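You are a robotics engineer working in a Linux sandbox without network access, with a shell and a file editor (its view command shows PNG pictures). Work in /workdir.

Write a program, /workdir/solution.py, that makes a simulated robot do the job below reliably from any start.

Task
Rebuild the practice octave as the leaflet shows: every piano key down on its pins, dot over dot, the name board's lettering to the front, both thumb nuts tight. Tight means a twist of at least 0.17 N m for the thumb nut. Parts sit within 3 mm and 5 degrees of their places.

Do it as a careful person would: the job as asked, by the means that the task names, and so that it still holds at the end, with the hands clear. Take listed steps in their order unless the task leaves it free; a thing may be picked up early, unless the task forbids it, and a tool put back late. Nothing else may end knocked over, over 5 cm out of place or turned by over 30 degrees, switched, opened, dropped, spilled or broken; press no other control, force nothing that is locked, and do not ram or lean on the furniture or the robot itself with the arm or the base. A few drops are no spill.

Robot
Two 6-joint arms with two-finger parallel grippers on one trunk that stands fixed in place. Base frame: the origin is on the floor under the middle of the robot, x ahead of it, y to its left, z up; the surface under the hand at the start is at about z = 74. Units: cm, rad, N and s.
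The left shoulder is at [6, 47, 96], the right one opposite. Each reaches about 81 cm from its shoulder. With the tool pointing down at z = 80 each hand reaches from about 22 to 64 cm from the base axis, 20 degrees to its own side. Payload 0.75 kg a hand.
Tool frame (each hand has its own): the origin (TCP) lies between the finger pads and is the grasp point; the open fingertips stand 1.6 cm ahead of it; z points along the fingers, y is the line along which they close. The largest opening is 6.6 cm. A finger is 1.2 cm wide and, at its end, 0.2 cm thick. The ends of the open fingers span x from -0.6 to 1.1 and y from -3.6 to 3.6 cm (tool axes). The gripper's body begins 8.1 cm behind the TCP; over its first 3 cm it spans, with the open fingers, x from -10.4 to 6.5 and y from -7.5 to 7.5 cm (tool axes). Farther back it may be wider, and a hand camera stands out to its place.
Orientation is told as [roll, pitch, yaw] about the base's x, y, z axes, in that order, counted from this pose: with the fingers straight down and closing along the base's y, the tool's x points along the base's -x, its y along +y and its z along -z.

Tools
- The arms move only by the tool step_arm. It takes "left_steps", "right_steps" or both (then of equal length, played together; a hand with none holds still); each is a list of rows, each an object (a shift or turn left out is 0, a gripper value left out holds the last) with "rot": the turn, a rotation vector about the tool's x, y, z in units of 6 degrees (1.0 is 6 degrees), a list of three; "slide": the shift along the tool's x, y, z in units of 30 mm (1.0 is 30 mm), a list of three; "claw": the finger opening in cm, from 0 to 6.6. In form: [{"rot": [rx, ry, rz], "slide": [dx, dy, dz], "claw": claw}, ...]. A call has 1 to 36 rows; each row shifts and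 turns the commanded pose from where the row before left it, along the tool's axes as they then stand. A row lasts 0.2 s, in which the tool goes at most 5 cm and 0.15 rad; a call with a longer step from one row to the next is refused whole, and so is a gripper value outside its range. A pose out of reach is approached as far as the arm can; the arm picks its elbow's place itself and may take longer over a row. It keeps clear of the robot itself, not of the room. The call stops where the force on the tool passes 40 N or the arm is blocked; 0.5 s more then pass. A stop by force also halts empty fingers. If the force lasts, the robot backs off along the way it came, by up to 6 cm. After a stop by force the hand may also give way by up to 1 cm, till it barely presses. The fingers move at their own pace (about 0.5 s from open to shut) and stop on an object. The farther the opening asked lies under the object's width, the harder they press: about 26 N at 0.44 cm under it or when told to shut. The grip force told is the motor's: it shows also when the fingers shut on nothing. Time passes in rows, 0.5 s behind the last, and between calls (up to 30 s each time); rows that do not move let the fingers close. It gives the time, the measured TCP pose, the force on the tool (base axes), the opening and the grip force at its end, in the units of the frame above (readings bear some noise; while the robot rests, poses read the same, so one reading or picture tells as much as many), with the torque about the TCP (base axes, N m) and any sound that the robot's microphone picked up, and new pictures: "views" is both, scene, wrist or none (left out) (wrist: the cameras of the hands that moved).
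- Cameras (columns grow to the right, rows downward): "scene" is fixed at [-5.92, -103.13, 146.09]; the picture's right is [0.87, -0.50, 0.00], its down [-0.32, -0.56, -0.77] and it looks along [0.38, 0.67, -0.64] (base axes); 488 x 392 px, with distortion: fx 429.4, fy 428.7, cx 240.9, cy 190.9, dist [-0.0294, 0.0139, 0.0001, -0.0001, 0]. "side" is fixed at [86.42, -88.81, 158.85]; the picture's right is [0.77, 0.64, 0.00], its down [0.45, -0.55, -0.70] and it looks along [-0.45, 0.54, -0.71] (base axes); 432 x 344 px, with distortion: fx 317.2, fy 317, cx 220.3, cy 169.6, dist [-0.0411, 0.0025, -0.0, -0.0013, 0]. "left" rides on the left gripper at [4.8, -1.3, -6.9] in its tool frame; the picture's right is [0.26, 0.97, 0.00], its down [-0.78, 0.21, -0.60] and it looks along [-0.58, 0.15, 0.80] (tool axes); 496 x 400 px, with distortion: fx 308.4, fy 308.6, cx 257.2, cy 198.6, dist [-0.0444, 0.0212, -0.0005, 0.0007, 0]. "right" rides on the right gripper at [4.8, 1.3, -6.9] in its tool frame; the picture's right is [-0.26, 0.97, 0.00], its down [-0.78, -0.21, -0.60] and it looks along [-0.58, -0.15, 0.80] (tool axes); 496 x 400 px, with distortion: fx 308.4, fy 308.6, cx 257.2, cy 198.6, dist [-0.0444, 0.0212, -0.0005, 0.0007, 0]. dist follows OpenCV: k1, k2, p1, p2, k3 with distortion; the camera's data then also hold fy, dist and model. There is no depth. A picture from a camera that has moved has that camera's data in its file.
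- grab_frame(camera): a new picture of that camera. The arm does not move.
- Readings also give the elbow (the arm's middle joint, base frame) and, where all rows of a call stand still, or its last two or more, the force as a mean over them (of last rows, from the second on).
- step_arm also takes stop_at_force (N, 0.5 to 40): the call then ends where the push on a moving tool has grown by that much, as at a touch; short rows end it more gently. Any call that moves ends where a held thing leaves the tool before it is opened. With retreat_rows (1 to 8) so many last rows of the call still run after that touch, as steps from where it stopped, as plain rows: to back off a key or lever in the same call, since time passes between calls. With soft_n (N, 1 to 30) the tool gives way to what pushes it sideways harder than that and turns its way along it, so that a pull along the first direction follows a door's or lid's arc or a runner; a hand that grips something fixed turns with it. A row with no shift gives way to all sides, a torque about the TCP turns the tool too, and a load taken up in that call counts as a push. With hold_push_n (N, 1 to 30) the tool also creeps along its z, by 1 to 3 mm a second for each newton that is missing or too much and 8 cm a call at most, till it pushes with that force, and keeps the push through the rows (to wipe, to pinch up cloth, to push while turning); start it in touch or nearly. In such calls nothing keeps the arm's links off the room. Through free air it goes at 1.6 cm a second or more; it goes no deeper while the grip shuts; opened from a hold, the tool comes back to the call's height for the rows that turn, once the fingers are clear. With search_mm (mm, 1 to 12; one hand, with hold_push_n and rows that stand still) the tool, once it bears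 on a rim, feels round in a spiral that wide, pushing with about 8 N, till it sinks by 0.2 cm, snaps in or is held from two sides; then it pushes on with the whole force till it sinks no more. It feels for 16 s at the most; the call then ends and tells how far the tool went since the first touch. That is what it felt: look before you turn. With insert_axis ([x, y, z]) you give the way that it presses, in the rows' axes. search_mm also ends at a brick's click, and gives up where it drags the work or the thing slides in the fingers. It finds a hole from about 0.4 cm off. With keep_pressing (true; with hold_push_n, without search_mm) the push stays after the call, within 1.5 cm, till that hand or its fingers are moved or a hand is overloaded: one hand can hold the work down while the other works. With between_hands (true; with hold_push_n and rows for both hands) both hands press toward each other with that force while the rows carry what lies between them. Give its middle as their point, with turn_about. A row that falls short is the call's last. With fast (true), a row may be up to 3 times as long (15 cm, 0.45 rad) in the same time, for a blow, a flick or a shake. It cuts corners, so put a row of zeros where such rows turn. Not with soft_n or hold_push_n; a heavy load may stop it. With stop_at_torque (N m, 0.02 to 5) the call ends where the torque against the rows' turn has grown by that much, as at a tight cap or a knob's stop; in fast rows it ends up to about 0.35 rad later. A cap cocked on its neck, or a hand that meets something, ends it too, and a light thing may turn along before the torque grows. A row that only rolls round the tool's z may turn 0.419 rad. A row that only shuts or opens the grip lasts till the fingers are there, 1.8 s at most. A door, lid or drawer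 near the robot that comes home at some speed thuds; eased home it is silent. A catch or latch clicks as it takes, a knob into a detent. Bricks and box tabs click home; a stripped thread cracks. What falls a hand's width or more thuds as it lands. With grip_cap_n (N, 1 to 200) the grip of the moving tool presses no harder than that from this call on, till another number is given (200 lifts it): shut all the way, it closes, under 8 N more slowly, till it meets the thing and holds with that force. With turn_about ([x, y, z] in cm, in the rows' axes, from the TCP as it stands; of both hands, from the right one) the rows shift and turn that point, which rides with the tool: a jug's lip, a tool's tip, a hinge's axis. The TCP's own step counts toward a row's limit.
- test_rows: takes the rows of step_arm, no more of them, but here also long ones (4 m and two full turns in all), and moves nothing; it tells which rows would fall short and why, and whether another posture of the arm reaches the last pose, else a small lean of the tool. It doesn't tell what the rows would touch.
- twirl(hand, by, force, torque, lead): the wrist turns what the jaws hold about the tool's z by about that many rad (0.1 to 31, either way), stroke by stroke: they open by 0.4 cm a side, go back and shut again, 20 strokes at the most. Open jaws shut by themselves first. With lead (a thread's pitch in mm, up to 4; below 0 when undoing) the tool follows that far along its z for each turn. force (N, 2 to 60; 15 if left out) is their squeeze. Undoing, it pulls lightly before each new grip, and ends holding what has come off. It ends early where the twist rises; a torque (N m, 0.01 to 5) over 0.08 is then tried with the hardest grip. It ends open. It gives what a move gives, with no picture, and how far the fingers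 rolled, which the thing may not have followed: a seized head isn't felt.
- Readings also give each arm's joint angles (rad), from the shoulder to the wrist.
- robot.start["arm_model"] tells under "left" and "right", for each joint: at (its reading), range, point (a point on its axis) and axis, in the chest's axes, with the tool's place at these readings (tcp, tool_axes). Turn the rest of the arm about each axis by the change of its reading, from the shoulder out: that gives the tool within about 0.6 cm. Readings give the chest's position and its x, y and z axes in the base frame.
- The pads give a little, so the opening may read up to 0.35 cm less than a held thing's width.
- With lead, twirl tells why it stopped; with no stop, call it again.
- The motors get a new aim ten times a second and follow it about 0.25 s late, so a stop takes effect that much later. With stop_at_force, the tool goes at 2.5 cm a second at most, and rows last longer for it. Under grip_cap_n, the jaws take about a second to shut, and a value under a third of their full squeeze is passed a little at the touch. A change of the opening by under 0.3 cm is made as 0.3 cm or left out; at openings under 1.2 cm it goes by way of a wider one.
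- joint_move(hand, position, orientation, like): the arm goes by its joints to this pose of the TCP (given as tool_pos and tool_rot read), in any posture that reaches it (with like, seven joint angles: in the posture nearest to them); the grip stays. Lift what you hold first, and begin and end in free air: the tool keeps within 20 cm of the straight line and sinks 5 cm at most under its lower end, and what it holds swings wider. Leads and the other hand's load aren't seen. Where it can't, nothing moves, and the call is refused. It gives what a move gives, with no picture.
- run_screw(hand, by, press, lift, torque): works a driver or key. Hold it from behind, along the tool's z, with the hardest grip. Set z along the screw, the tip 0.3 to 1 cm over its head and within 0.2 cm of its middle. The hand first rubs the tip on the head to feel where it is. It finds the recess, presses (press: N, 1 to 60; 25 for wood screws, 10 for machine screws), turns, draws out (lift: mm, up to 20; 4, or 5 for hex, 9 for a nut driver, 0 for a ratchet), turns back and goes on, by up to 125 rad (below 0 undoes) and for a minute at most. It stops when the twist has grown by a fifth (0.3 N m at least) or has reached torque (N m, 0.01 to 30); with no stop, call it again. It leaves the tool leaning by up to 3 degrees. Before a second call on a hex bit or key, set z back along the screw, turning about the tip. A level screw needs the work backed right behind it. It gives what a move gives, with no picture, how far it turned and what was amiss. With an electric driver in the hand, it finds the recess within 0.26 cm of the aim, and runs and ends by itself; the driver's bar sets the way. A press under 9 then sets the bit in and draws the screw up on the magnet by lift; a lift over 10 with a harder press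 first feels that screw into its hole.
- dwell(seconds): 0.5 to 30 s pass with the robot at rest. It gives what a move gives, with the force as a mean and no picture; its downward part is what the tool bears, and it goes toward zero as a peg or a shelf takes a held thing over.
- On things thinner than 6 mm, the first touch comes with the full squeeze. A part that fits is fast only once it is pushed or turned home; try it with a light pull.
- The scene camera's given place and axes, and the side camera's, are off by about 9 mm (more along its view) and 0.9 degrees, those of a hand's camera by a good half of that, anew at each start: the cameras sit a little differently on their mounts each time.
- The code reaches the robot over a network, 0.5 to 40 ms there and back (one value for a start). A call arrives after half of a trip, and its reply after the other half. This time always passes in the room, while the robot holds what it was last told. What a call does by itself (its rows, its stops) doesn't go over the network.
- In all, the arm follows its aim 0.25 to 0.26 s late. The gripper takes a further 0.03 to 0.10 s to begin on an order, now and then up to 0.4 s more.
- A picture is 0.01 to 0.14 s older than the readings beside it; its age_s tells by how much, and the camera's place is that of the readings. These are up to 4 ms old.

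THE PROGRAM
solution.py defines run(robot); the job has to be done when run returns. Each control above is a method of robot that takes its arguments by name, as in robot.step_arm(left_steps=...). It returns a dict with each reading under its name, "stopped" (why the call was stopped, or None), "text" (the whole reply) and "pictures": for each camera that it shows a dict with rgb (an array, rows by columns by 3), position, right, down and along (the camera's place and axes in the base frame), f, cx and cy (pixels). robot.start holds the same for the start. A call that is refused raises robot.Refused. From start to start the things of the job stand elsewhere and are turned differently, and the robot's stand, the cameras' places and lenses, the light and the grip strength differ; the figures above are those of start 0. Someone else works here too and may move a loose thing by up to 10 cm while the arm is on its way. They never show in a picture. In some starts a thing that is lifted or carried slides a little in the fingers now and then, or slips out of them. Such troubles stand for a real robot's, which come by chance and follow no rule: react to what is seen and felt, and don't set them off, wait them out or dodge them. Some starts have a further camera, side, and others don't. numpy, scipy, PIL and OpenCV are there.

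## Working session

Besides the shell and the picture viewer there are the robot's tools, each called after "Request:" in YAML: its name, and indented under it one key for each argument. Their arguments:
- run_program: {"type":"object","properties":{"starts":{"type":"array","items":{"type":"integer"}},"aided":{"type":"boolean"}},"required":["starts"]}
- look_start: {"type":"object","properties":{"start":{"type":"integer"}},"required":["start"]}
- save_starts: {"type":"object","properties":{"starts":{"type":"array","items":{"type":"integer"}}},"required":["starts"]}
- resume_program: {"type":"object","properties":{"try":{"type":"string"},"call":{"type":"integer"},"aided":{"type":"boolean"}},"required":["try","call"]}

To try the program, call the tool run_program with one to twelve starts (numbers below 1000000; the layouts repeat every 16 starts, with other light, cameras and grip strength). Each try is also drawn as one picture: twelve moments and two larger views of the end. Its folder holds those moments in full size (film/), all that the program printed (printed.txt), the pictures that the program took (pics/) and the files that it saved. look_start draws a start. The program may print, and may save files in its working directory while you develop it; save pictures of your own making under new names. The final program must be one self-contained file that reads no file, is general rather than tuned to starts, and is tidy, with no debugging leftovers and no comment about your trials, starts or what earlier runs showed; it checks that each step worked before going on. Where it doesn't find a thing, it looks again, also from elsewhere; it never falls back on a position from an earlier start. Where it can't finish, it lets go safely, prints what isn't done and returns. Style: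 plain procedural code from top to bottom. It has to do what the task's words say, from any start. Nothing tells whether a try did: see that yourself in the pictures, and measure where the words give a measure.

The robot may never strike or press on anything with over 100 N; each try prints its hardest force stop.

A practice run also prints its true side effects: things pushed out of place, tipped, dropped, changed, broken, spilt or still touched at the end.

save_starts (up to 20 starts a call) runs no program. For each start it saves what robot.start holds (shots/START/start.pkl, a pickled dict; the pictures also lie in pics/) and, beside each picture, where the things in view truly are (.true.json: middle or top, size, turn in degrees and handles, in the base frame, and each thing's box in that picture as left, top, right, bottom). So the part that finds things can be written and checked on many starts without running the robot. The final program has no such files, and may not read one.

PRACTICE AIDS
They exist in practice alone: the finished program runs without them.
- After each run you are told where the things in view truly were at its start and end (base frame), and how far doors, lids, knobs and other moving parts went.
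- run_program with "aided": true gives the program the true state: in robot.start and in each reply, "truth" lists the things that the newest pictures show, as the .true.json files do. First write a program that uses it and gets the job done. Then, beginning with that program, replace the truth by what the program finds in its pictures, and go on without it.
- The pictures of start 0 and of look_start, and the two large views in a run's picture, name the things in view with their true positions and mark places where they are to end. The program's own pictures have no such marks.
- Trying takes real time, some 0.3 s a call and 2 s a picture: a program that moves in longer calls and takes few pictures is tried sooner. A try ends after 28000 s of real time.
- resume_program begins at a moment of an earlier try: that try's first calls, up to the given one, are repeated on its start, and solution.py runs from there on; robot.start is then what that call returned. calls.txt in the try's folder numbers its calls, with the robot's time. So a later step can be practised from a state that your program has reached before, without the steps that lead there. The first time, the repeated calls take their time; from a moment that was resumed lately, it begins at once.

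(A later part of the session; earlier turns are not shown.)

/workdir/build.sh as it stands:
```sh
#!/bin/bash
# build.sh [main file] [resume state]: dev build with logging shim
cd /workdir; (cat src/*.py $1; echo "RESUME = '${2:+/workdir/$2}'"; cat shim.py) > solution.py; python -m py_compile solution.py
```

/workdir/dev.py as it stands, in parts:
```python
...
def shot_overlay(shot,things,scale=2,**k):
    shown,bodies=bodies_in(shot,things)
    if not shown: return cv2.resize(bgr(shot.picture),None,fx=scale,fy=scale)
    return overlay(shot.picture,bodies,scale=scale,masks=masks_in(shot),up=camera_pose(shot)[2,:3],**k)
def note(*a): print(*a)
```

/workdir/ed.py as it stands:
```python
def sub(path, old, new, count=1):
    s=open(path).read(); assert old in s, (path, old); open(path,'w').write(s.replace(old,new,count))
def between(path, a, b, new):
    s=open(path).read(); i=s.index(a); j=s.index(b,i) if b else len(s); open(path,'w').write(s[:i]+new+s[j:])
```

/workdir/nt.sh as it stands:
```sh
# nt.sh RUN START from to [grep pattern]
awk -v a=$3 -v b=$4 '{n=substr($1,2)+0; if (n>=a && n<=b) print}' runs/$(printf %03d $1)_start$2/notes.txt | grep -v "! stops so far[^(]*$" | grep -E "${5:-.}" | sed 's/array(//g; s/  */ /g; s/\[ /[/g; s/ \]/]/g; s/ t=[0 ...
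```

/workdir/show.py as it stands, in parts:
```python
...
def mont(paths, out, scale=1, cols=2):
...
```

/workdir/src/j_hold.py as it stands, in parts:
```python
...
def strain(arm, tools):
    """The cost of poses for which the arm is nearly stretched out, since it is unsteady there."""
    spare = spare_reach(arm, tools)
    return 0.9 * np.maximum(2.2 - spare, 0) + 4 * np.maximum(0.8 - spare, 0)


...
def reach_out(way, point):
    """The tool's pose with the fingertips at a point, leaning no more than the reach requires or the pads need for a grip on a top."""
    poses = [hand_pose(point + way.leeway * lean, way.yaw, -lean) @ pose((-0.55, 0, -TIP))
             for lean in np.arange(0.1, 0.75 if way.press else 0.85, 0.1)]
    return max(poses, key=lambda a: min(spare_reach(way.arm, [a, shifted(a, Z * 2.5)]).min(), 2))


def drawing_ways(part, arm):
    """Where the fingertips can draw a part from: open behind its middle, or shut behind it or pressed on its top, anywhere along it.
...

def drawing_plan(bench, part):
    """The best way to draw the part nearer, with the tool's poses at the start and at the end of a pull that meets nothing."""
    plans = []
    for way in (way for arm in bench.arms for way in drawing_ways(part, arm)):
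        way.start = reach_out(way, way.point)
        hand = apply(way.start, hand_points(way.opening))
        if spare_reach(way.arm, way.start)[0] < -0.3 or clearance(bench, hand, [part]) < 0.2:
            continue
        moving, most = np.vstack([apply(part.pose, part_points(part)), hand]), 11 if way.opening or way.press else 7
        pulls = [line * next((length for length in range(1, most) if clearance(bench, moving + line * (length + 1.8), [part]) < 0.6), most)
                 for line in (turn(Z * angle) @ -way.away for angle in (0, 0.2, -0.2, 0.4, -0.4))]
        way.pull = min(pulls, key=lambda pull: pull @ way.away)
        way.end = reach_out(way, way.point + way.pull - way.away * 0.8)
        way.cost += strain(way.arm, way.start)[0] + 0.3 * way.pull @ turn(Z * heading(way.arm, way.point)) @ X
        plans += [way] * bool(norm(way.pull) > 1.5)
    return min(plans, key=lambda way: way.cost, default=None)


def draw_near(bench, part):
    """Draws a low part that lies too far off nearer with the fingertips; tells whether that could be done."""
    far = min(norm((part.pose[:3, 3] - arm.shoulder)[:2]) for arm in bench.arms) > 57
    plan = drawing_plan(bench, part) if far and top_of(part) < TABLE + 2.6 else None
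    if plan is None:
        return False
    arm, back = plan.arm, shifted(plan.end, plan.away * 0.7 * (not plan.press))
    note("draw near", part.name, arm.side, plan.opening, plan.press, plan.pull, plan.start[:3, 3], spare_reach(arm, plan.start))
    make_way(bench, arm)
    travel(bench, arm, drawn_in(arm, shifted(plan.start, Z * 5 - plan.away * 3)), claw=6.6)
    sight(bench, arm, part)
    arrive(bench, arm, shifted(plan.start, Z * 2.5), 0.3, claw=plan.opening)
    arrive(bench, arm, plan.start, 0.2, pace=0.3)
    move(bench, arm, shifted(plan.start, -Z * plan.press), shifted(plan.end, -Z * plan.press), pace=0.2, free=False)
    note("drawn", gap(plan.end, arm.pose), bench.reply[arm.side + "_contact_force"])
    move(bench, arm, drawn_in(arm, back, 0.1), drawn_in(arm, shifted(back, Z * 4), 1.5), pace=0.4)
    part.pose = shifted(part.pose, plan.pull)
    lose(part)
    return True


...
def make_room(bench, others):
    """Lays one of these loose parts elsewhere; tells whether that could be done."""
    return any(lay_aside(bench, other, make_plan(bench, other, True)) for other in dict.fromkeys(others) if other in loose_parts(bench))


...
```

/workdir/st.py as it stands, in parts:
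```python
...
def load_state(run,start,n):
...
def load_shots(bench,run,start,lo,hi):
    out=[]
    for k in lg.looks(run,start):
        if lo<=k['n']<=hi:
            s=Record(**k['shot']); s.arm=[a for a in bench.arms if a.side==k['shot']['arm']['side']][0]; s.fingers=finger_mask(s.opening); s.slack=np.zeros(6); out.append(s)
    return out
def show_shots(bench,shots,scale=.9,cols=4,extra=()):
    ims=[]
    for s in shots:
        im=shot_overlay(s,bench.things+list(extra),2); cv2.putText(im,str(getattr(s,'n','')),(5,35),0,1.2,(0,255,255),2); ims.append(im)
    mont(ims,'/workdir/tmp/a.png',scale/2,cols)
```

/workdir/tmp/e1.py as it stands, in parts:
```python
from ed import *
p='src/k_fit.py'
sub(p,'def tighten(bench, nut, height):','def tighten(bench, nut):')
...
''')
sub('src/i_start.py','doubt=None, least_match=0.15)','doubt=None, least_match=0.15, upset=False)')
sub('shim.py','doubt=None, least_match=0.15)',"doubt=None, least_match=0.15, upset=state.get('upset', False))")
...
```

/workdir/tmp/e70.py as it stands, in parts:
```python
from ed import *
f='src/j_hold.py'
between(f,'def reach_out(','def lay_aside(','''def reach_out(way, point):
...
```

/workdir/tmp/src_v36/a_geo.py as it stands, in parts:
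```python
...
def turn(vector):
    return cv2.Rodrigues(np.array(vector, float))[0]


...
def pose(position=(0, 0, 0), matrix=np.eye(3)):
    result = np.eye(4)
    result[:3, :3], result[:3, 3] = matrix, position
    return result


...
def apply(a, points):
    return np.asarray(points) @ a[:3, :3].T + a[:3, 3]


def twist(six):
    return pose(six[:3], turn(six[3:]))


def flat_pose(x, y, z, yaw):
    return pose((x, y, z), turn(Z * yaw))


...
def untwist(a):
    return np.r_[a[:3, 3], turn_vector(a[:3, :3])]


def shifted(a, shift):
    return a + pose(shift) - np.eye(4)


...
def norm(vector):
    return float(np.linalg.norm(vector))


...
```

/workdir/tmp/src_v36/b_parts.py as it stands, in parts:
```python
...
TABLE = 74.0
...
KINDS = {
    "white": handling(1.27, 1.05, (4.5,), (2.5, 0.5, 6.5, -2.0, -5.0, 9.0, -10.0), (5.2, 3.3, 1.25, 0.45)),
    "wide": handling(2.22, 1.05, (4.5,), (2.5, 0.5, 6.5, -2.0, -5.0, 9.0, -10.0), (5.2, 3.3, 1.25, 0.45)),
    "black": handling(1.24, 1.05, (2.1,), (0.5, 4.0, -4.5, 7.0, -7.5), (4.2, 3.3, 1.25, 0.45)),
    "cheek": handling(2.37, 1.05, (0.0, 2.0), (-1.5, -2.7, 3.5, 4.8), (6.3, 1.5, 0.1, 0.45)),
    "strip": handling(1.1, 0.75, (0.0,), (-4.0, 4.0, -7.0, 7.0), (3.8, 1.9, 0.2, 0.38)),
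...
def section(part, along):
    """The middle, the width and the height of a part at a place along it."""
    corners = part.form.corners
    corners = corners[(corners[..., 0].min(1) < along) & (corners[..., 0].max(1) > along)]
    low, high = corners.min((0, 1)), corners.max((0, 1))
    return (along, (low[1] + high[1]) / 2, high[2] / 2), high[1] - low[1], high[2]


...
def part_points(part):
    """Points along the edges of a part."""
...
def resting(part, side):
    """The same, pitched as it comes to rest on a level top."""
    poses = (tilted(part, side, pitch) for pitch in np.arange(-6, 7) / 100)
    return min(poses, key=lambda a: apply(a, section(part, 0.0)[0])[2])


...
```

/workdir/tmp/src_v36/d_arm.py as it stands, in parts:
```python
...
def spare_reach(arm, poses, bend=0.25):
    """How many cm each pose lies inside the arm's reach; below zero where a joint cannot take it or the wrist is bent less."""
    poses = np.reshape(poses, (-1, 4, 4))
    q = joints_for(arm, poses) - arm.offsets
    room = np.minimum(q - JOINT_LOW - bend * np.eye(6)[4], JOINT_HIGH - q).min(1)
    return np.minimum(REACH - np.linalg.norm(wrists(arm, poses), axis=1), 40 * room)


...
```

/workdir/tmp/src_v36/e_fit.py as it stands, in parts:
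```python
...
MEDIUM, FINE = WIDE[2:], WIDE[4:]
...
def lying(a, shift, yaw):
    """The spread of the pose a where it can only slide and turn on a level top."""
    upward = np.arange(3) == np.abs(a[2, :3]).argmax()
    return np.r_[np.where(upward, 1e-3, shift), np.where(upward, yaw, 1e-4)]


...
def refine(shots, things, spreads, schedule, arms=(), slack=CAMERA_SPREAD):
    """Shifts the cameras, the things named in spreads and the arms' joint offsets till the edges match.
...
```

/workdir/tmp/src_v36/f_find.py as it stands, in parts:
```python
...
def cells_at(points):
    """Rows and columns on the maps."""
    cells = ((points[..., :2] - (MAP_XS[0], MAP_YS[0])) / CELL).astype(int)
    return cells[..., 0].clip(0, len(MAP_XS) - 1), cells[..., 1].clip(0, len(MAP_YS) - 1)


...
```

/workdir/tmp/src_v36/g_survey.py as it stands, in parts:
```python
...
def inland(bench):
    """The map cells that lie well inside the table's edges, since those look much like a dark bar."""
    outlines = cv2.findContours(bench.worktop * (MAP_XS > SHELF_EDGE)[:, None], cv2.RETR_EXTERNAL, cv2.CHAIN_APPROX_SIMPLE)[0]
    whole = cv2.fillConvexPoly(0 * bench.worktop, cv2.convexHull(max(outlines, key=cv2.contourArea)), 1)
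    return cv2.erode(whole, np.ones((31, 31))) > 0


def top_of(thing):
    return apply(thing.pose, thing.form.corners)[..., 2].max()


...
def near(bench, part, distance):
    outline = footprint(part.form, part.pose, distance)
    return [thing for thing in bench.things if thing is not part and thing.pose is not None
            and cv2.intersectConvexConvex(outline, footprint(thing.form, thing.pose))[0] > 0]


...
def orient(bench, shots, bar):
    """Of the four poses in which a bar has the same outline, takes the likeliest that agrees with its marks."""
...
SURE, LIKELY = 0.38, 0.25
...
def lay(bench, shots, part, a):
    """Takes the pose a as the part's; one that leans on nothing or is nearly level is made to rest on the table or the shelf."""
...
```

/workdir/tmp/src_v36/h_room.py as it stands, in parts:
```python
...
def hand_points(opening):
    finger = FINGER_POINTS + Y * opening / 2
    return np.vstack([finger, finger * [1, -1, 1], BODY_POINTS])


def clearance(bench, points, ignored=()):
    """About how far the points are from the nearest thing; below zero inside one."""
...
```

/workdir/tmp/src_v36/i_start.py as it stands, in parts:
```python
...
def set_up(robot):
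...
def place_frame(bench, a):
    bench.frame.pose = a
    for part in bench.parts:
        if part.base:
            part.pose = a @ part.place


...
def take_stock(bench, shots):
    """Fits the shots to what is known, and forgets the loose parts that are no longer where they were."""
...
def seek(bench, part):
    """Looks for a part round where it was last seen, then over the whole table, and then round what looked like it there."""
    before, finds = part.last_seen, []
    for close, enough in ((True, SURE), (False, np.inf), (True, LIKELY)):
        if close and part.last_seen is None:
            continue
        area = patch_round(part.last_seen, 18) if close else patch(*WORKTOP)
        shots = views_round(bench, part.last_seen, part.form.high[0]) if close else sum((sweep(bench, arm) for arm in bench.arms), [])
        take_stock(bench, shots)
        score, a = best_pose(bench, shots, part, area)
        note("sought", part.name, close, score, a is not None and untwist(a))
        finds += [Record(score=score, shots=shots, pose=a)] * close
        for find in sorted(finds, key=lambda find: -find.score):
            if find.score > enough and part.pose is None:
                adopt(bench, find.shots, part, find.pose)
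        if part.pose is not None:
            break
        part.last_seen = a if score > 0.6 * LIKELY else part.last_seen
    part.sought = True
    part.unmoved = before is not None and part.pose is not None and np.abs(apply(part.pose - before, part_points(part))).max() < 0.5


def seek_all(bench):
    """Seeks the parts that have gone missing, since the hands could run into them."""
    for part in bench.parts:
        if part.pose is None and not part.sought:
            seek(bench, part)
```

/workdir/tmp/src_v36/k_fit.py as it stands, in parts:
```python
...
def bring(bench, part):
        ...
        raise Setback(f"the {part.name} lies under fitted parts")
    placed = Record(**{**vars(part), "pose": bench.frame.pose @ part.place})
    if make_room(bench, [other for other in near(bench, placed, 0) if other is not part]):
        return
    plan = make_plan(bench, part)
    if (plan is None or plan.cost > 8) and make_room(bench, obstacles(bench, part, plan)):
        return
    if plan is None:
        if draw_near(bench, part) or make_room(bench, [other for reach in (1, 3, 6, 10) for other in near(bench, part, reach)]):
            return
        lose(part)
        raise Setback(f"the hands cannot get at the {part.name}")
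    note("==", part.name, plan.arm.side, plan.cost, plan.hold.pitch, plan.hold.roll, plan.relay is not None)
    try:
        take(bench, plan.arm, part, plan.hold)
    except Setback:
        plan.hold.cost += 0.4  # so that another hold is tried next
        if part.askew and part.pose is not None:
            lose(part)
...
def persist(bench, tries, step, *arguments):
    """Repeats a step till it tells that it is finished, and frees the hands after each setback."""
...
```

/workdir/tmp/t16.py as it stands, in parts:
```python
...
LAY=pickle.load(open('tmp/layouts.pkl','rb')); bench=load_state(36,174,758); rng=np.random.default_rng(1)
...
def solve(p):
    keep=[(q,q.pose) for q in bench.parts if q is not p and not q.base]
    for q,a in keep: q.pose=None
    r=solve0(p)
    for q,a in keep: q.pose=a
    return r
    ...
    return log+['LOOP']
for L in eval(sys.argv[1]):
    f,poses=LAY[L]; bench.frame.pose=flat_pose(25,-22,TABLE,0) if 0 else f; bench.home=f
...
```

```bash
cd /workdir; sed -n '/^def judge/,/^def variants/p' src/g_survey.py | head -60; grep -n "def try_place" -A14 src/g_survey.py; cat > tmp/t17.py <<'EOF'
from st import *
fs=sorted(int(f.split('_')[-1][:-4]) for f in glob.glob('runs/037_start174/state_*')); print(fs)
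bench=load_state(37,174,[f for f in fs if f<=929][-1]); shots=load_shots(bench,37,174,930,939); p=bench.parts[16]
p.pose=twist(np.array([52.308,17.579,74.435,1.268,1.221,1.135])); a=p.pose; p.pose=None
take_stock(bench,shots); p.pose=a
for s in shots:
    m=refine([s],bench.things,{p:lying(a,.01,.001)},MEDIUM[-1:],slack=None)[p]; p.pose=a; print(s.n,m.overall,m.share,m.count)
show_shots(bench,shots,1.0,3)
EOF
python - < tmp/t17.py
```

```text
def judge(bench, shots, part, a, schedule):
    """Fits a part near the pose a, free to tilt; gives how well it matches there, and the pose."""
    probe = Record(**{**vars(part), "pose": a})
    others, shots = near(bench, probe, 6), best_shots(shots, a[:3, 3], 4)
    match = refine(shots, [probe, *others], {probe: NUT_ANY_WAY if part.kind == "nut" else ANY_WAY}, schedule, slack=None)[probe]
    spine = apply(probe.pose, [section(part, along)[0] for along in np.linspace(-0.9, 0.9, 13) * part.form.high[0]])
    sunk = TABLE - apply(probe.pose, part_points(part))[:, 2].min()
    borne = spine[6, 2] > SHELF if spine[6, 0] < SHELF_EDGE else bench.worktop[cells_at(spine[6])]
    credit = np.clip(4 * colour_gain(shots, probe, others), 0.1, 1) * np.clip(2.2 - 2 * sunk, 0, 1)
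    return (0.7 * match.overall + 0.3 * match.share) * credit * bool(borne and clearance(bench, spine) > -0.3), probe.pose


def variants(part, a):
144:def try_place(bench, shots, part, a):
145-    """Fits a part to the shots near the pose a; gives the share of its edges that were found."""
146-    part.pose = a
147-    chosen = [Record(**vars(shot)) for shot in best_shots(shots, a[:3, 3], 3)]
148-    return refine(chosen, [part, *near(bench, part, 3)], {part: lying(a, 1.0, 0.08)}, WIDE[3:])[part].share
149-
150-
151-def settle(bench, shots, part, a):
152-    """The same, with tries farther along the part where the first does not convince, and a cheek block both ways round."""
153-    best = (-1, a)
154-    for along in (0, 1.6, -1.6, 3.2, -3.2):
155-        for yaw in (0, np.pi) if part.kind == "cheek" else (0,):
156-            share = try_place(bench, shots, part, nudged(a @ pose(X * along), np.r_[0, 0, 0, Z * yaw]))
157-            best = max(best, (share, part.pose), key=lambda item: item[0])
158-        if best[0] > 0.42 or part.kind == "nut":
[758, 759, 769, 776, 793, 811, 870, 929, 1012, 1049, 1073, 1088, 1177, 1262, 1271, 1290]
931 0.18376527195489936 0.20217149419335578 136.0000000000001
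933 0.18791287063623333 0.1832121654311219 86.0
935 0.41601925330738865 0.45257665142630593 105.99999999999997
937 0.33796458700954907 0.3269051763614562 55.0
939 0.14908632661026555 0.12572654127755262 155.99999999999963
```

View /workdir/tmp/a.png

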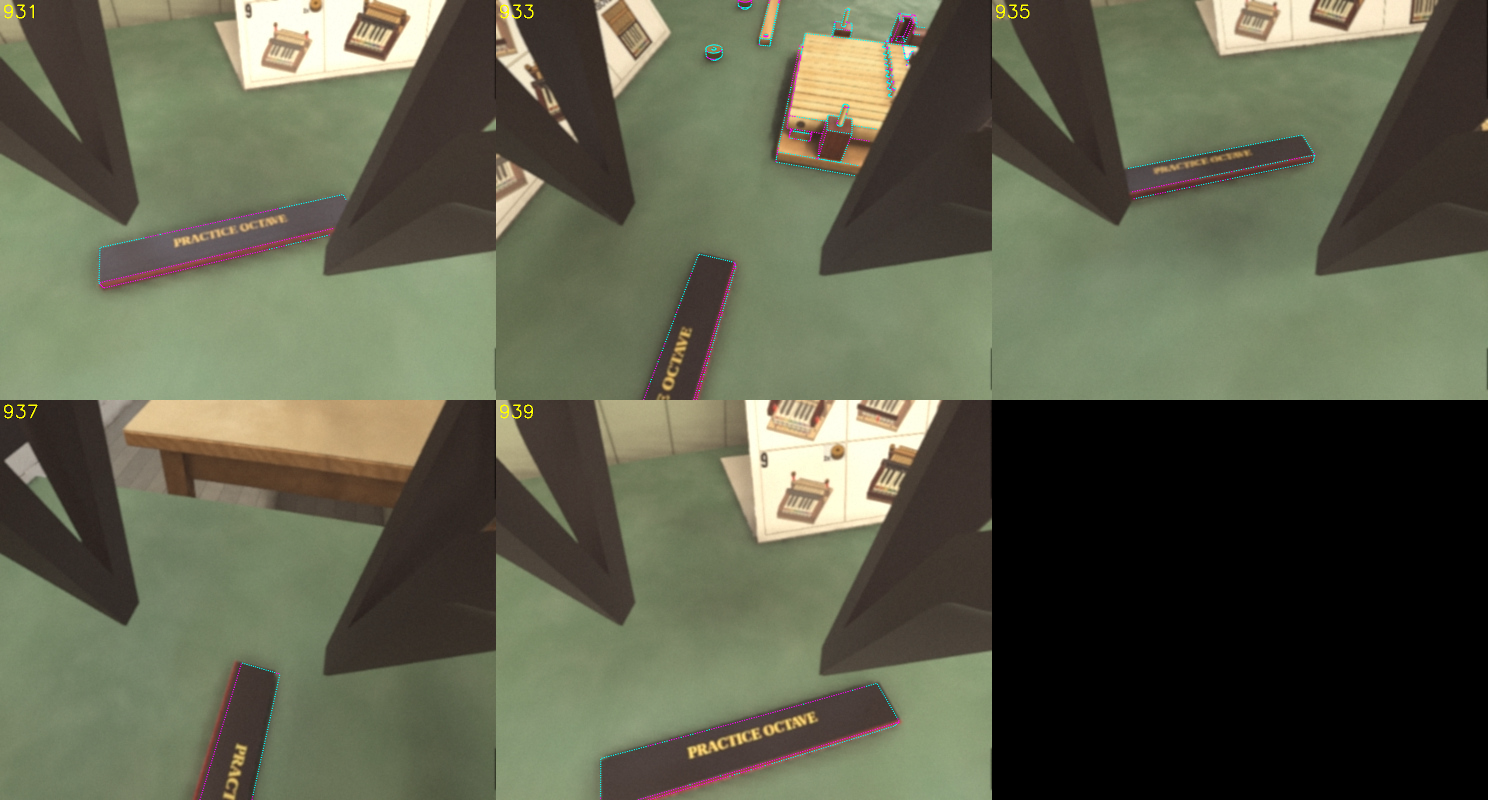

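```bash
cd /workdir; grep -n "name" src/b_parts.py src/c_vis.py src/f_find.py src/g_survey.py | cut -c1-190; grep -n "def bar_solids" -B1 -A8 src/b_parts.py; grep -n "^PAINTS\|^COLOURS" -A8 src/*.py | cut -c1-170; cat > tmp/t17.py <<'EOF'
from st import *
bench=load_state(37,174,929); shots=load_shots(bench,37,174,930,939); p=bench.parts[16]
take_stock(bench,shots); a=twist(np.array([52.308,17.579,74.435,1.268,1.221,1.135])); lay(bench,shots,p,a); print(untwist(p.pose)); orient(bench,shots,p); print(untwist(p.pose))
ims=[]
for s,box in ((shots[4],(90,270,420,400)),(shots[0],(90,180,420,310)),(shots[3],(80,250,410,380))):
    raw=cv2.rotate(cv2.resize(bgr(s.picture,False),None,fx=4,fy=4,interpolation=cv2.INTER_CUBIC),cv2.ROTATE_180); im=shot_overlay(s,bench.things,4)
    x0,y0,x1,y1=np.array(box)*4; ims+=[raw[y0:y1,x0:x1],im[y0:y1,x0:x1]]
mont(ims,'/workdir/tmp/a.png',.55,2)
EOF
python - < tmp/t17.py
```

```text
src/b_parts.py:79:def name_board_solids():
src/b_parts.py:101:KEYS, BARS = ("white", "wide", "black"), ("strip", "name", "rail")
src/b_parts.py:108:    "name": handling(1.0, 1.4, (0.0,), (-4.0, 4.0, -6.0, 6.0), (3.6, 2.95, 0.2, 0.45)),
src/b_parts.py:115:def make_part(name, kind, solids, place=None, tail=0.0):
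src/b_parts.py:117:    return Record(name=name, kind=kind, solids=solids, form=shape(solids), place=place, tail=tail, swing=0.0, pose=None,
src/b_parts.py:191:              make_part("name board", "name", name_board_solids(), flat_pose(13.2, 0, BOARD + 3.2, across)),
src/g_survey.py:97:def dot_name(shots, things, key):
src/g_survey.py:113:    """On which side of its y axis the name board has its gold lettering: 1, -1, or None where neither side shows."""
src/g_survey.py:125:    """Where the name board has its felt or the front strip its pin holes: 1 below, -1 on top, 0 where neither face shows."""
src/g_survey.py:132:            marked = np.median(found[:, 1]) > 0.06 if bar.kind == "name" else pit > 0.03 + 6 * size
src/g_survey.py:185:            name = dot_name(shots, [probe, *near(bench, probe, 10)], probe)
src/g_survey.py:186:            named = [key for key in wanted if key.name == name]
src/g_survey.py:187:            if not named:
src/g_survey.py:189:                    key.last_seen = probe.pose if key.last_seen is None and name is None and share > 0.25 else key.last_seen
src/g_survey.py:191:            part = named[0]
src/g_survey.py:195:        elif part.kind == "name":
src/g_survey.py:202:    front = lettered_side(shots, things, bar) if bar.kind == "name" else 0
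src/g_survey.py:203:    below = underside(shots, things, bar) if bar.kind in ("name", "strip") else 0
src/g_survey.py:312:        tried += [item for item in better if fits_name(bench, shots, part, item[1])]
src/g_survey.py:326:def fits_name(bench, shots, part, a):
src/g_survey.py:329:    return part.kind not in ("white", "wide") or dot_name(shots, [probe, *near(bench, probe, 10)], probe) in (part.name, None)
74-
75:def bar_solids(length, width, height, paint):
76-    return [box((-length / 2, length / 2), (-width / 2, width / 2), (SHADE, height), paint)]
77-
78-
79-def name_board_solids():
80-    return bar_solids(22.25, 1.0, 3.4, "black") + [box((-11.1, 11.1), (-0.47, 0.47), (SHADE - 0.01, SHADE), "crimson", False)]
81-
82-
83-def rail_solids():
src/a_geo.py:90:PAINTS = {  # of faces that look up
src/a_geo.py-91-    "table": (86, 118, 95), "board": (182, 170, 113), "wood": (195, 198, 135), "white": (220, 263, 245),
src/a_geo.py-92-    "black": (62, 70, 65), "mahogany": (101, 80, 67), "felt": (74, 107, 83), "steel": (195, 185, 135),
src/a_geo.py-93-    "brass": (143, 136, 74), "hole": (62, 60, 42), "finger": (58, 62, 60), "shelf": (72, 82, 82),
src/a_geo.py-94-    "crimson": (120, 48, 60),
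src/a_geo.py-95-    "red": (202, 88, 79), "orange": (222, 159, 79), "yellow": (221, 252, 88), "green": (80, 179, 93),
src/a_geo.py-96-    "teal": (72, 190, 187), "blue": (74, 121, 224), "purple": (121, 91, 181), "pink": (222, 175, 210),
src/a_geo.py-97-}
src/a_geo.py-98-PAINT = {name: number for number, name in enumerate(PAINTS)}
[52.205 17.487 74.5    1.226  1.182  1.182]
[52.205 17.487 74.5    1.226  1.182  1.182]
```

View /workdir/tmp/a.png

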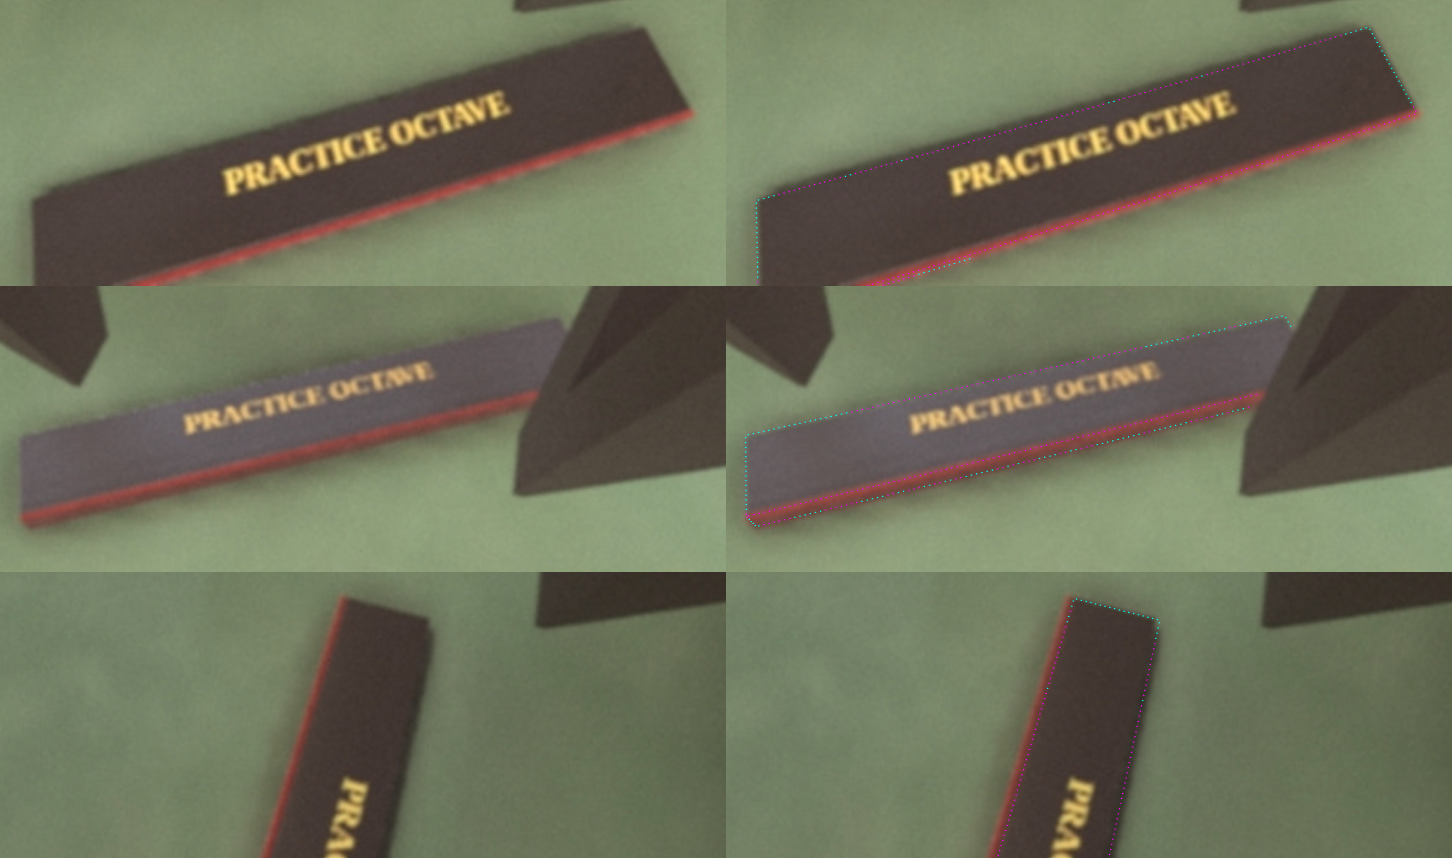

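```bash
cd /workdir; grep "sought name board" runs/0[23][0-9]_*/notes.txt | grep -v "^runs/03[6-9]" | sed 's/runs.//; s/.notes.txt:/ /; s/  */ /g; s/ t=[0-9]*//; s/sought name board//' | awk '{ if ($(NF-2)+0 > 0.3 || $(NF-2)+0 < -0.3 || $(NF-1)+0 > 0.3 || $(NF-1)+0 < -0.3) print }' | cut -c1-110; ls -la runs/03[0-3]_*/looks.pk | awk '{s+=$5; n++} END {print n, s/n/1e6}'; sed -n '/^def solid\|^def box\|^def prism\|^def shape/,/^$/p' src/a_geo.py | head -60
```

```text
021_start50 [86]  True 0.41 [50.964 39.204 74.528 -1.588 -0.003 0.005]
021_start53 [61]  True 0.38 [39.218 40.891 74.307 -1.517 0.003 0.005]
021_start56 [61]  True 0.41 [17.556 38.737 84.222 1.034 0.909 1.322]
021_start56 [73]  True 0.03 [ 39.058 -15.01 80.172 -0.309 -0.298 1.548]
021_start56 [99]  False 0.17 [ 15.301 -22.419 75.433 1.337 1.321 1.13 ]
021_start56 [110]  True 0.02 [ 40.441 -16.644 80.424 -0.155 -0.015 1.6 ]
021_start56 [120]  True 0.15 [ 15.622 -22.492 75.48 1.32 1.324 1.142]
021_start56 [145]  False 0.39 [ 16.088 -21.527 75.293 1.349 1.349 1.111]
021_start56 [156]  True 0.12 [ 15.803 -21.626 75.184 1.371 1.357 1.083]
021_start56 [166]  True 0.02 [ 15.84 -20.333 74.918 1.413 1.394 1.059]
021_start56 [191]  False 0.39 [19.866 -1.697 76.298 1.192 -1.087 -1.328]
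021_start56 [202]  True 0.37 [19.87 -0.472 76.217 1.164 -1.085 -1.343]
021_start59 [60]  True 0.45 [36.077 39.325 74.36 -0.005 -2.178 2.255]
021_start59 [411]  True 0.54 [35.829 24.884 74.488 -1.582 -0.005 0.014]
022_start72 [619]  True 0.48 [35.9 2.007 74.399 -0.058 2.177 -2.22 ]
027_start91 [629]  True 0.49 [39.08 3.852 74.561 1.615 0.055 0.034]
028_start112 [597]  True 0.57 [54.934 3.36 74.743 -1.212 -1.28 1.179]
029_start105 [621]  True 0.48 [64.707 16.631 74.735 1.221 1.337 1.267]
029_start105 [637]  True 0.47 [52.347 15.495 74.691 1.212 1.328 1.265]
030_start120 [618]  True 0.55 [62.502 14.98 74.531 1.382 -0.925 -0.916]
030_start125 [721]  True 0.51 [52.651 15.574 74.434 -0.506 -1.931 1.911]
032_start153 [702]  True 0.69 [64.536 16.677 73.866 -0.027 -0.007 1.64 ]
42 24.3538
def solid(points, paint, traced=True):
    """A convex solid; only the edges of traced solids are sought in pictures."""
    return Record(points=np.array(points, float), paint=PAINT[paint], traced=traced)

def box(xs, ys, zs, paint, traced=True):
    return solid(list(itertools.product(xs, ys, zs)), paint, traced)

def shape(solids):
    """Packs solids into arrays of corners, face planes and edges."""
    all_planes, edges, faces = [], [], []
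    for number, item in enumerate(solids):
        planes = ConvexHull(item.points).equations
        planes = planes[np.unique(planes.round(4) + 0.0, axis=0, return_index=True)[1]]
        on_face = np.abs(item.points @ planes[:, :3].T + planes[:, 3]) < 1e-4
        all_planes.append(padded(planes, 18))
        for i, j in itertools.combinations(range(len(planes)), 2) if item.traced else ():
            shared = np.flatnonzero(on_face[:, i] & on_face[:, j])
            if len(shared) == 2:
                edges.append((number, *shared))
                faces.append((planes[i], planes[j]))
    corners = np.array([padded(item.points, 32) for item in solids])
    edges, faces = np.array(edges, int).reshape(-1, 3), np.array(faces).reshape(-1, 2, 4)
    return Record(corners=corners, planes=np.array(all_planes), paint=np.array([item.paint for item in solids]),
                  edges=edges, ends=corners[edges[:, :1], edges[:, 1:]], faces=faces,
                  sharp=(faces[:, 0, :3] * faces[:, 1, :3]).sum(1) < 0.68,
                  low=corners.min((0, 1)), high=corners.max((0, 1)))
```

```bash
cd /workdir; grep -l "draw near black" runs/0*/notes.txt; grep -c "cannot get at\|not in sight\|no room\|under fitted" runs/0[23]*/notes.txt | grep -v ":0"; f=$(grep -l "draw near black" runs/03*/notes.txt | head -1); grep -E "^\[(4[4-9][0-9]|5[0-4][0-9]) " $f | grep -E "==|SETBACK|sought|draw" | sed 's/  */ /g' | cut -c1-150; tail -3 $(dirname $f)/printed.txt
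```

```text
runs/032_start152/notes.txt
runs/020_start41/notes.txt:2
runs/020_start44/notes.txt:2
runs/020_start46/notes.txt:3
runs/021_start56/notes.txt:3
runs/022_start72/notes.txt:6
runs/022_start77/notes.txt:6
runs/022_start79/notes.txt:7
runs/024_start81/notes.txt:4
runs/024_start82/notes.txt:9
runs/024_start84/notes.txt:10
runs/027_start93/notes.txt:2
runs/027_start96/notes.txt:11
runs/029_start108/notes.txt:3
runs/029_start114/notes.txt:5
runs/031_start136/notes.txt:4
runs/032_start152/notes.txt:1
runs/036_start174/notes.txt:11
[452 t=838] == black key right 0.0 0 0 False
[472 t=870] SETBACK the black key is not all the way down
[473 t=873] draw near black key right [-0.013 -1. 0. ] [18.091] -0.71
[489 t=905] draw near black key right [-0.013 -1. 0. ] [18.091] -0.71
[489 t=905] SETBACK the hands cannot get at the black key
[500 t=936] sought black key True 0.56 [ 40.374 -22.39 76.904 -0.053 0.001 -0.006]
[502 t=953] == cheek block right 5.24 -0.75 0.3 True
[520 t=983] == cheek block right 0.08 0 0 False
[543 t=1026] == cheek block right 0.0 0 0 False
Setback: the black key is not all the way down.
Setback: the hands cannot get at the black key.
The octave is rebuilt and both thumb nuts are tight.
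```

```bash
cd /workdir; cat > tmp/e71.py <<'EOF'
from ed import *
f='src/j_hold.py'
between(f,'def drawing_plan(','    arm, back = plan.arm','''def remoteness(bench, point):
    """How far a point lies beyond where the hands work with ease."""
    return max(min(norm((point - arm.shoulder)[:2]) for arm in bench.arms) - 52, 0)


def best_pull(bench, part, way):
    """The free pull after which the part lies best, near the hands and clear of other things; gives the gain and the pull."""
    def plight(pull):
        return 0.5 * remoteness(bench, points.mean(0) + pull) - 2 * min(clearance(bench, points + pull, [part]), 2) + 0.02 * norm(pull)

    points, table, pulls = apply(part.pose, part_points(part)), inland(bench), [0 * X]
    moving = np.vstack([points, apply(way.start, hand_points(way.opening))])
    for angle in np.arange(16) * np.pi / 8 if way.press else (0, 0.2, -0.2, 0.4, -0.4):
        line = turn(Z * angle) @ -way.away
        for length in range(1, 12 if way.opening or way.press else 8):
            if clearance(bench, moving + line * (length + 0.8), [part]) < 0.3 + 0.03 * length:
                break
            pulls += [line * length] * bool(length > 2 and table[cells_at(points.mean(0) + line * length)])
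    pull = min(pulls, key=plight)
    return plight(0 * X) - plight(pull), pull


def drawing_plan(bench, part):
    """The surest way to draw the part to where it lies better, with the tool's poses at the start and at the end of the pull."""
    ways = [way for arm in bench.arms for way in drawing_ways(part, arm)]
    for way in ways:
        way.start = reach_out(way, way.point)
    for way in sorted(ways, key=lambda way: way.cost + strain(way.arm, way.start)[0]):
        if spare_reach(way.arm, way.start)[0] > -0.3 and clearance(bench, apply(way.start, hand_points(way.opening)), [part]) > 0.2:
            gain, way.pull = best_pull(bench, part, way)
            way.end = reach_out(way, way.point + way.pull - way.away * 0.8)
            if gain > 1 and spare_reach(way.arm, way.end)[0] > -0.3:
                return way
    return None


def draw_out(bench, part):
    """Draws a low part that lies too far off or too close to something with the fingertips; tells whether that could be done."""
    plan = drawing_plan(bench, part) if top_of(part) < TABLE + 2.6 else None
    if plan is None:
        return False
''')
sub('src/k_fit.py','''        if draw_near(bench, part) or make_room(bench, [other for reach in (1, 3, 6, 10) for other in near(bench, part, reach)]):
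            return
''','''        far, neighbours = remoteness(bench, part.pose[:3, 3]) > 5, [other for reach in (1, 3, 6, 10) for other in near(bench, part, reach)]
        if (far and draw_out(bench, part)) or make_room(bench, neighbours) or draw_out(bench, part):
            return
''')
f='src/i_start.py'
sub(f,'''    before, finds = part.last_seen, []
    for close, enough in ((True, SURE), (False, np.inf), (True, LIKELY)):''','''    before, finds = part.last_seen, []
    for close, enough in ((True, SURE), (False, np.inf), (True, LIKELY * max(1 - 0.08 * part.misses, 0.75))):''')
sub(f,"    part.sought = True\n","    part.sought, part.misses = True, (part.misses + 1) * (part.pose is None)\n")
EOF
python - < tmp/e71.py; grep -n "def make_part" -A6 src/b_parts.py | head -9
```

```text
115:def make_part(name, kind, solids, place=None, tail=0.0):
116-    """A part has its origin in the middle of its underside; place is where it belongs on the frame, its base once fitted."""
117-    return Record(name=name, kind=kind, solids=solids, form=shape(solids), place=place, tail=tail, swing=0.0, pose=None,
118-                  last_seen=None, sought=False, unmoved=False, askew=False, faulted=False, holder=None, base=None, done=False,
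119-                  **KINDS.get(kind, {}))
120-
121-
--
181:def make_parts():
```

```bash
cd /workdir; python - <<'EOF'
from ed import *
sub('src/b_parts.py','''                  last_seen=None, sought=False, unmoved=False, askew=False, faulted=False, holder=None, base=None, done=False,
                  **KINDS.get(kind, {}))''','''                  last_seen=None, sought=False, misses=0, unmoved=False, askew=False, faulted=False, holder=None, base=None, done=False,
                  **KINDS.get(kind, {}))''')
s=open('tmp/t16.py').read()
head=s[:s.index("for L in eval")]
open('t16.py','w').write(s)
open('t18.py','w').write(head+'''
t0=time.time(); rng=np.random.default_rng(int(sys.argv[1]))
while time.time()-t0<240:
    L=rng.choice([2,3,4,5,6,7,8,9,10,11]); f,poses=LAY[L]; bench.home=f; k=rng.choice([2,6,9,11,13,14,15,16,17,18])
    for n,(p,a) in enumerate(zip(bench.parts,poses)): p.pose=a; p.base=bench.frame if n<k else None
    place_frame(bench,f); p=bench.parts[k]; e=rng.integers(3); side=rng.choice([0,1,3] if p.kind!='nut' else [0,1,2])
    mid,out,yaw=[((rng.uniform(6,22),5),Y,0),((rng.uniform(6,22),-5),-Y,0),((22,rng.uniform(-8,8)),X,np.pi/2)][e]
    a=f@flat_pose(*mid,0,yaw+rng.normal()*.03+np.pi*rng.integers(2)); a[2,3]=TABLE; a=a@resting(p,side); out=f[:3,:3]@out; want=rng.uniform(0,.5)
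    others=[q for q in bench.parts if not q.base]
    dense=np.vstack([part_points(p),[section(p,x)[0] for x in np.linspace(-.95,.95,15)*p.form.high[0]]])
    for d in np.arange(16,0,-.1):
        if clearance(bench,apply(shifted(a,out*(d-.1)),dense),others)<want: break
    p.pose=shifted(a,out*d); t=time.time(); r=solve(p); print(p.kind,side,e,L,p.pose[:2,3].round(0),'%.0fs'%(time.time()-t),''.join(r),flush=True)
''')
EOF
(OMP_NUM_THREADS=1 python t16.py "[0,1,4,5,8,10,12,13,14]" > tmp/o0.txt 2>&1 & OMP_NUM_THREADS=1 python t18.py 1 > tmp/o1.txt 2>&1; wait); sort -n tmp/o0.txt; awk '{print $1, $NF}' tmp/o1.txt | sort | uniq -c; grep -v "ok$" tmp/o1.txt | head -30; grep -o "[0-9]*s " tmp/o1.txt | sort -n | tail -1
```

```text
1 cheek r74 [67.  6.] rel 1.3 ['NONE', 'NONE', 'Pok', 'Pok']
5 cheek r70 [63. -6.] rel 1.5 ['NONE', 'NONE', 'ok', 'ok']
8 cheek r70 [63. -6.] rel 1.0 ['NONE', 'Pok', 'ok', 'ok']
12 cheek r68 [55. -1.] rel 0.9 ['ok', 'ok', 'Pok', 'NONE']
13 cheek r72 [70. 14.] rel 0.9 ['Pok', 'NONE', 'ok', 'ok']
14 cheek r73 [ 78. -42.] rel 1.3 ['NONE', 'NONE', 'Pok', 'Sok']
     19 black Pok
     40 black ok
     19 cheek Pok
     47 cheek ok
      1 name PPok
      1 name PSok
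      8 name Pok
     10 name ok
      6 nut NONE
      1 nut PPok
      2 nut Pok
     24 nut ok
      2 rail PPok
     14 rail Pok
      1 rail Sok
     10 rail ok
      3 strip NONE
     10 strip Pok
      2 strip Sok
     12 strip ok
      7 white Pok
     48 white ok
strip 1 1 5 [ 33. -30.] 1s NONE
nut 0 2 7 [54. -9.] 1s NONE
nut 2 2 2 [ 54. -13.] 0s NONE
nut 2 2 9 [ 55. -11.] 0s NONE
strip 1 1 9 [ 35. -27.] 0s NONE
nut 0 2 4 [54.  1.] 0s NONE
nut 2 2 3 [ 54. -13.] 0s NONE
nut 1 0 11 [37. -6.] 0s NONE
strip 1 1 2 [ 38. -30.] 0s NONE
4s 
```

```bash
cd /workdir; mv t16.py t18.py tmp/; cat > tmp/main_one.py <<'EOF'


def run(robot):
    global best_pull, drawing_ways
    bench = set_up(robot)
    keep, ways = best_pull, drawing_ways
    bench.parts[16].pose = bench.parts[16].last_seen
    rail, nut = bench.parts[17], bench.parts[18]
    drawing_ways = lambda part, arm: (way for way in ways(part, arm) if way.press)
    best_pull = lambda bench, part, way: (5, np.array([-3.0, -6, 0]))
    note("nut", nut.pose[:3, 3], bench.parts[19].pose[:3, 3], "rail", untwist(rail.pose))
    persist(bench, 1, draw_out, nut)
    seek_all(bench)
    target = apply(bench.frame.pose, (36, -4, 0)) * [1, 1, 0] - rail.pose[:3, 3] * [1, 1, 0]
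    points = apply(rail.pose, part_points(rail))
    while clearance(bench, points + target, [rail]) > 0.1:
        target -= 0.1 * X
    best_pull = lambda bench, part, way: (5, target + way.away * 0.5)
    note("target", target)
    persist(bench, 1, draw_out, rail)
    best_pull, drawing_ways = keep, ways
    print(persist(bench, 6, advance, rail))
EOF
./build.sh tmp/main_one.py runs/036_start174/state_758.pkl
```

```text
(no output)
```

Request:
resume_program:
  try: "036_start174"
  call: 758

```text
start 174: the program ran to its end; ended at 1634 s after 79 calls; force stops 0; side effects: none; picture: runs/041_start174/film.png
truly, at the start (base frame, cm): red dot piano key middle [38.5, -35.9, 74.9], turned -91.0 degrees; orange dot piano key middle [42.2, 17.5, 74.9], turned -90.0 degrees; yellow dot piano key middle [39.1, -47.6, 74.9], turned -86.0 degrees; green dot piano key middle [34.3, 1.1, 74.9], turned -88.0 degrees; teal dot piano key middle [40.2, 27.3, 74.9], turned -97.0 degrees; blue dot piano key middle [39.7, -59.6, 74.9], turned -74.0 degrees; purple dot piano key middle [42.0, 12.0, 74.9], turned 91.0 degrees; pink dot piano key middle [39.9, -41.7, 74.9], turned -85.0 degrees; black piano key middle [39.8, 21.7, 75.5], turned -92.0 degrees; black piano key middle [38.3, 7.5, 75.5], turned -93.0 degrees; black piano key middle [34.3, -29.3, 75.5], turned -90.0 degrees; black piano key middle [38.7, -52.2, 75.5], turned -88.0 degrees; black piano key middle [46.1, 37.3, 75.5], turned 99.0 degrees; cheek block middle [62.4, -4.8, 76.2], turned 98.0 degrees; cheek block middle [78.6, -42.4, 76.2], turned 169.0 degrees; front strip middle [68.6, 12.4, 75.1], turned -89.0 degrees
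truly, at the end (base frame, cm): red dot piano key middle [36.7, -10.4, 77.8], turned -91.0 degrees; orange dot piano key middle [36.7, -12.8, 77.8], turned -91.0 degrees; yellow dot piano key middle [36.7, -15.1, 77.8], turned -91.0 degrees; green dot piano key middle [36.7, -17.5, 77.8], turned -91.0 degrees; teal dot piano key middle [36.7, -19.8, 77.8], turned -91.0 degrees; blue dot piano key middle [36.5, -22.1, 77.8], turned -91.0 degrees; purple dot piano key middle [36.5, -24.5, 77.8], turned -91.0 degrees; pink dot piano key middle [36.4, -26.8, 77.8], turned -91.0 degrees; black piano key middle [39.0, -14.2, 78.4], turned -91.0 degrees; black piano key middle [39.0, -18.3, 78.4], turned -91.0 degrees; black piano key middle [38.9, -21.0, 78.4], turned -91.0 degrees; black piano key middle [38.9, -23.7, 78.4], turned -91.0 degrees; black piano key middle [39.0, -11.4, 78.4], turned -91.0 degrees; cheek block middle [29.7, -7.8, 77.9], turned -91.0 degrees; cheek block middle [29.4, -29.3, 77.9], turned -91.0 degrees; front strip middle [22.7, -18.5, 76.8], turned -91.0 degrees
True
```

```bash
cd /workdir; W=200 ./nt.sh 41 174 758 2000 "nut|target|==|SETBACK|sought|draw|press|meeting|set down|frame|threaded|checked|!"
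```

```text
[758] nut [62.661 -26.58 74.] [61.508 -45.629 74.] rail [55.964 -43.598 74. 0. -0. -1.534]
[759] draw near thumb nut right 0 2.7 [-3. -6. 0.] [62.863 -26.507 77.762] [3.951]
[762] sight thumb nut right 0.66 0.66 93.0 [-0.043 -0.178 0. 0. -0. -0.001] [0.019 -0.087 0.092 0.001 0. 0.]
[765] drawn [0.092 0.125 -2.073 0.007 -0.005 0.005] [-6.9, -1.2, -0.5]
[776] sought thumb nut True 0.7 [62.931 -26.357 73.857 0.024 0.008 -1.485]
[776] target [-4.507 21.353 0.]
[776] draw near rail right 0 2.7 [-4.007 21.382 0.] [56.543 -44.033 77.477] [11.781]
[782] drawn [1.691 -0.586 -0.5 0.011 -0.048 -0.007] [1.9, -5.6, 13.4]
[793] sought rail True 0.43 [52.498 -23.089 73.986 0.029 -0.033 -1.53]
[793] == rail right 2.56 0 0.15 True
[807] set down [-0.06 -0.067 0.168 -0. -0.001 0.002] -1.5
[809] == rail right 0.0 0 0 False
[832] threaded [-0.055 0.032 -0.039 -0.001 -0.002 -0.001] [2.7, 2.6, -1.4]
[837] checked 0.35 0.34 166.0 [-0.147 -0.038 -0.019 -0.007 0.005 0.006] [0.063 -0.1] 0 right [-0.047 0.119 0.168 0.003 0.002 0.005]
```

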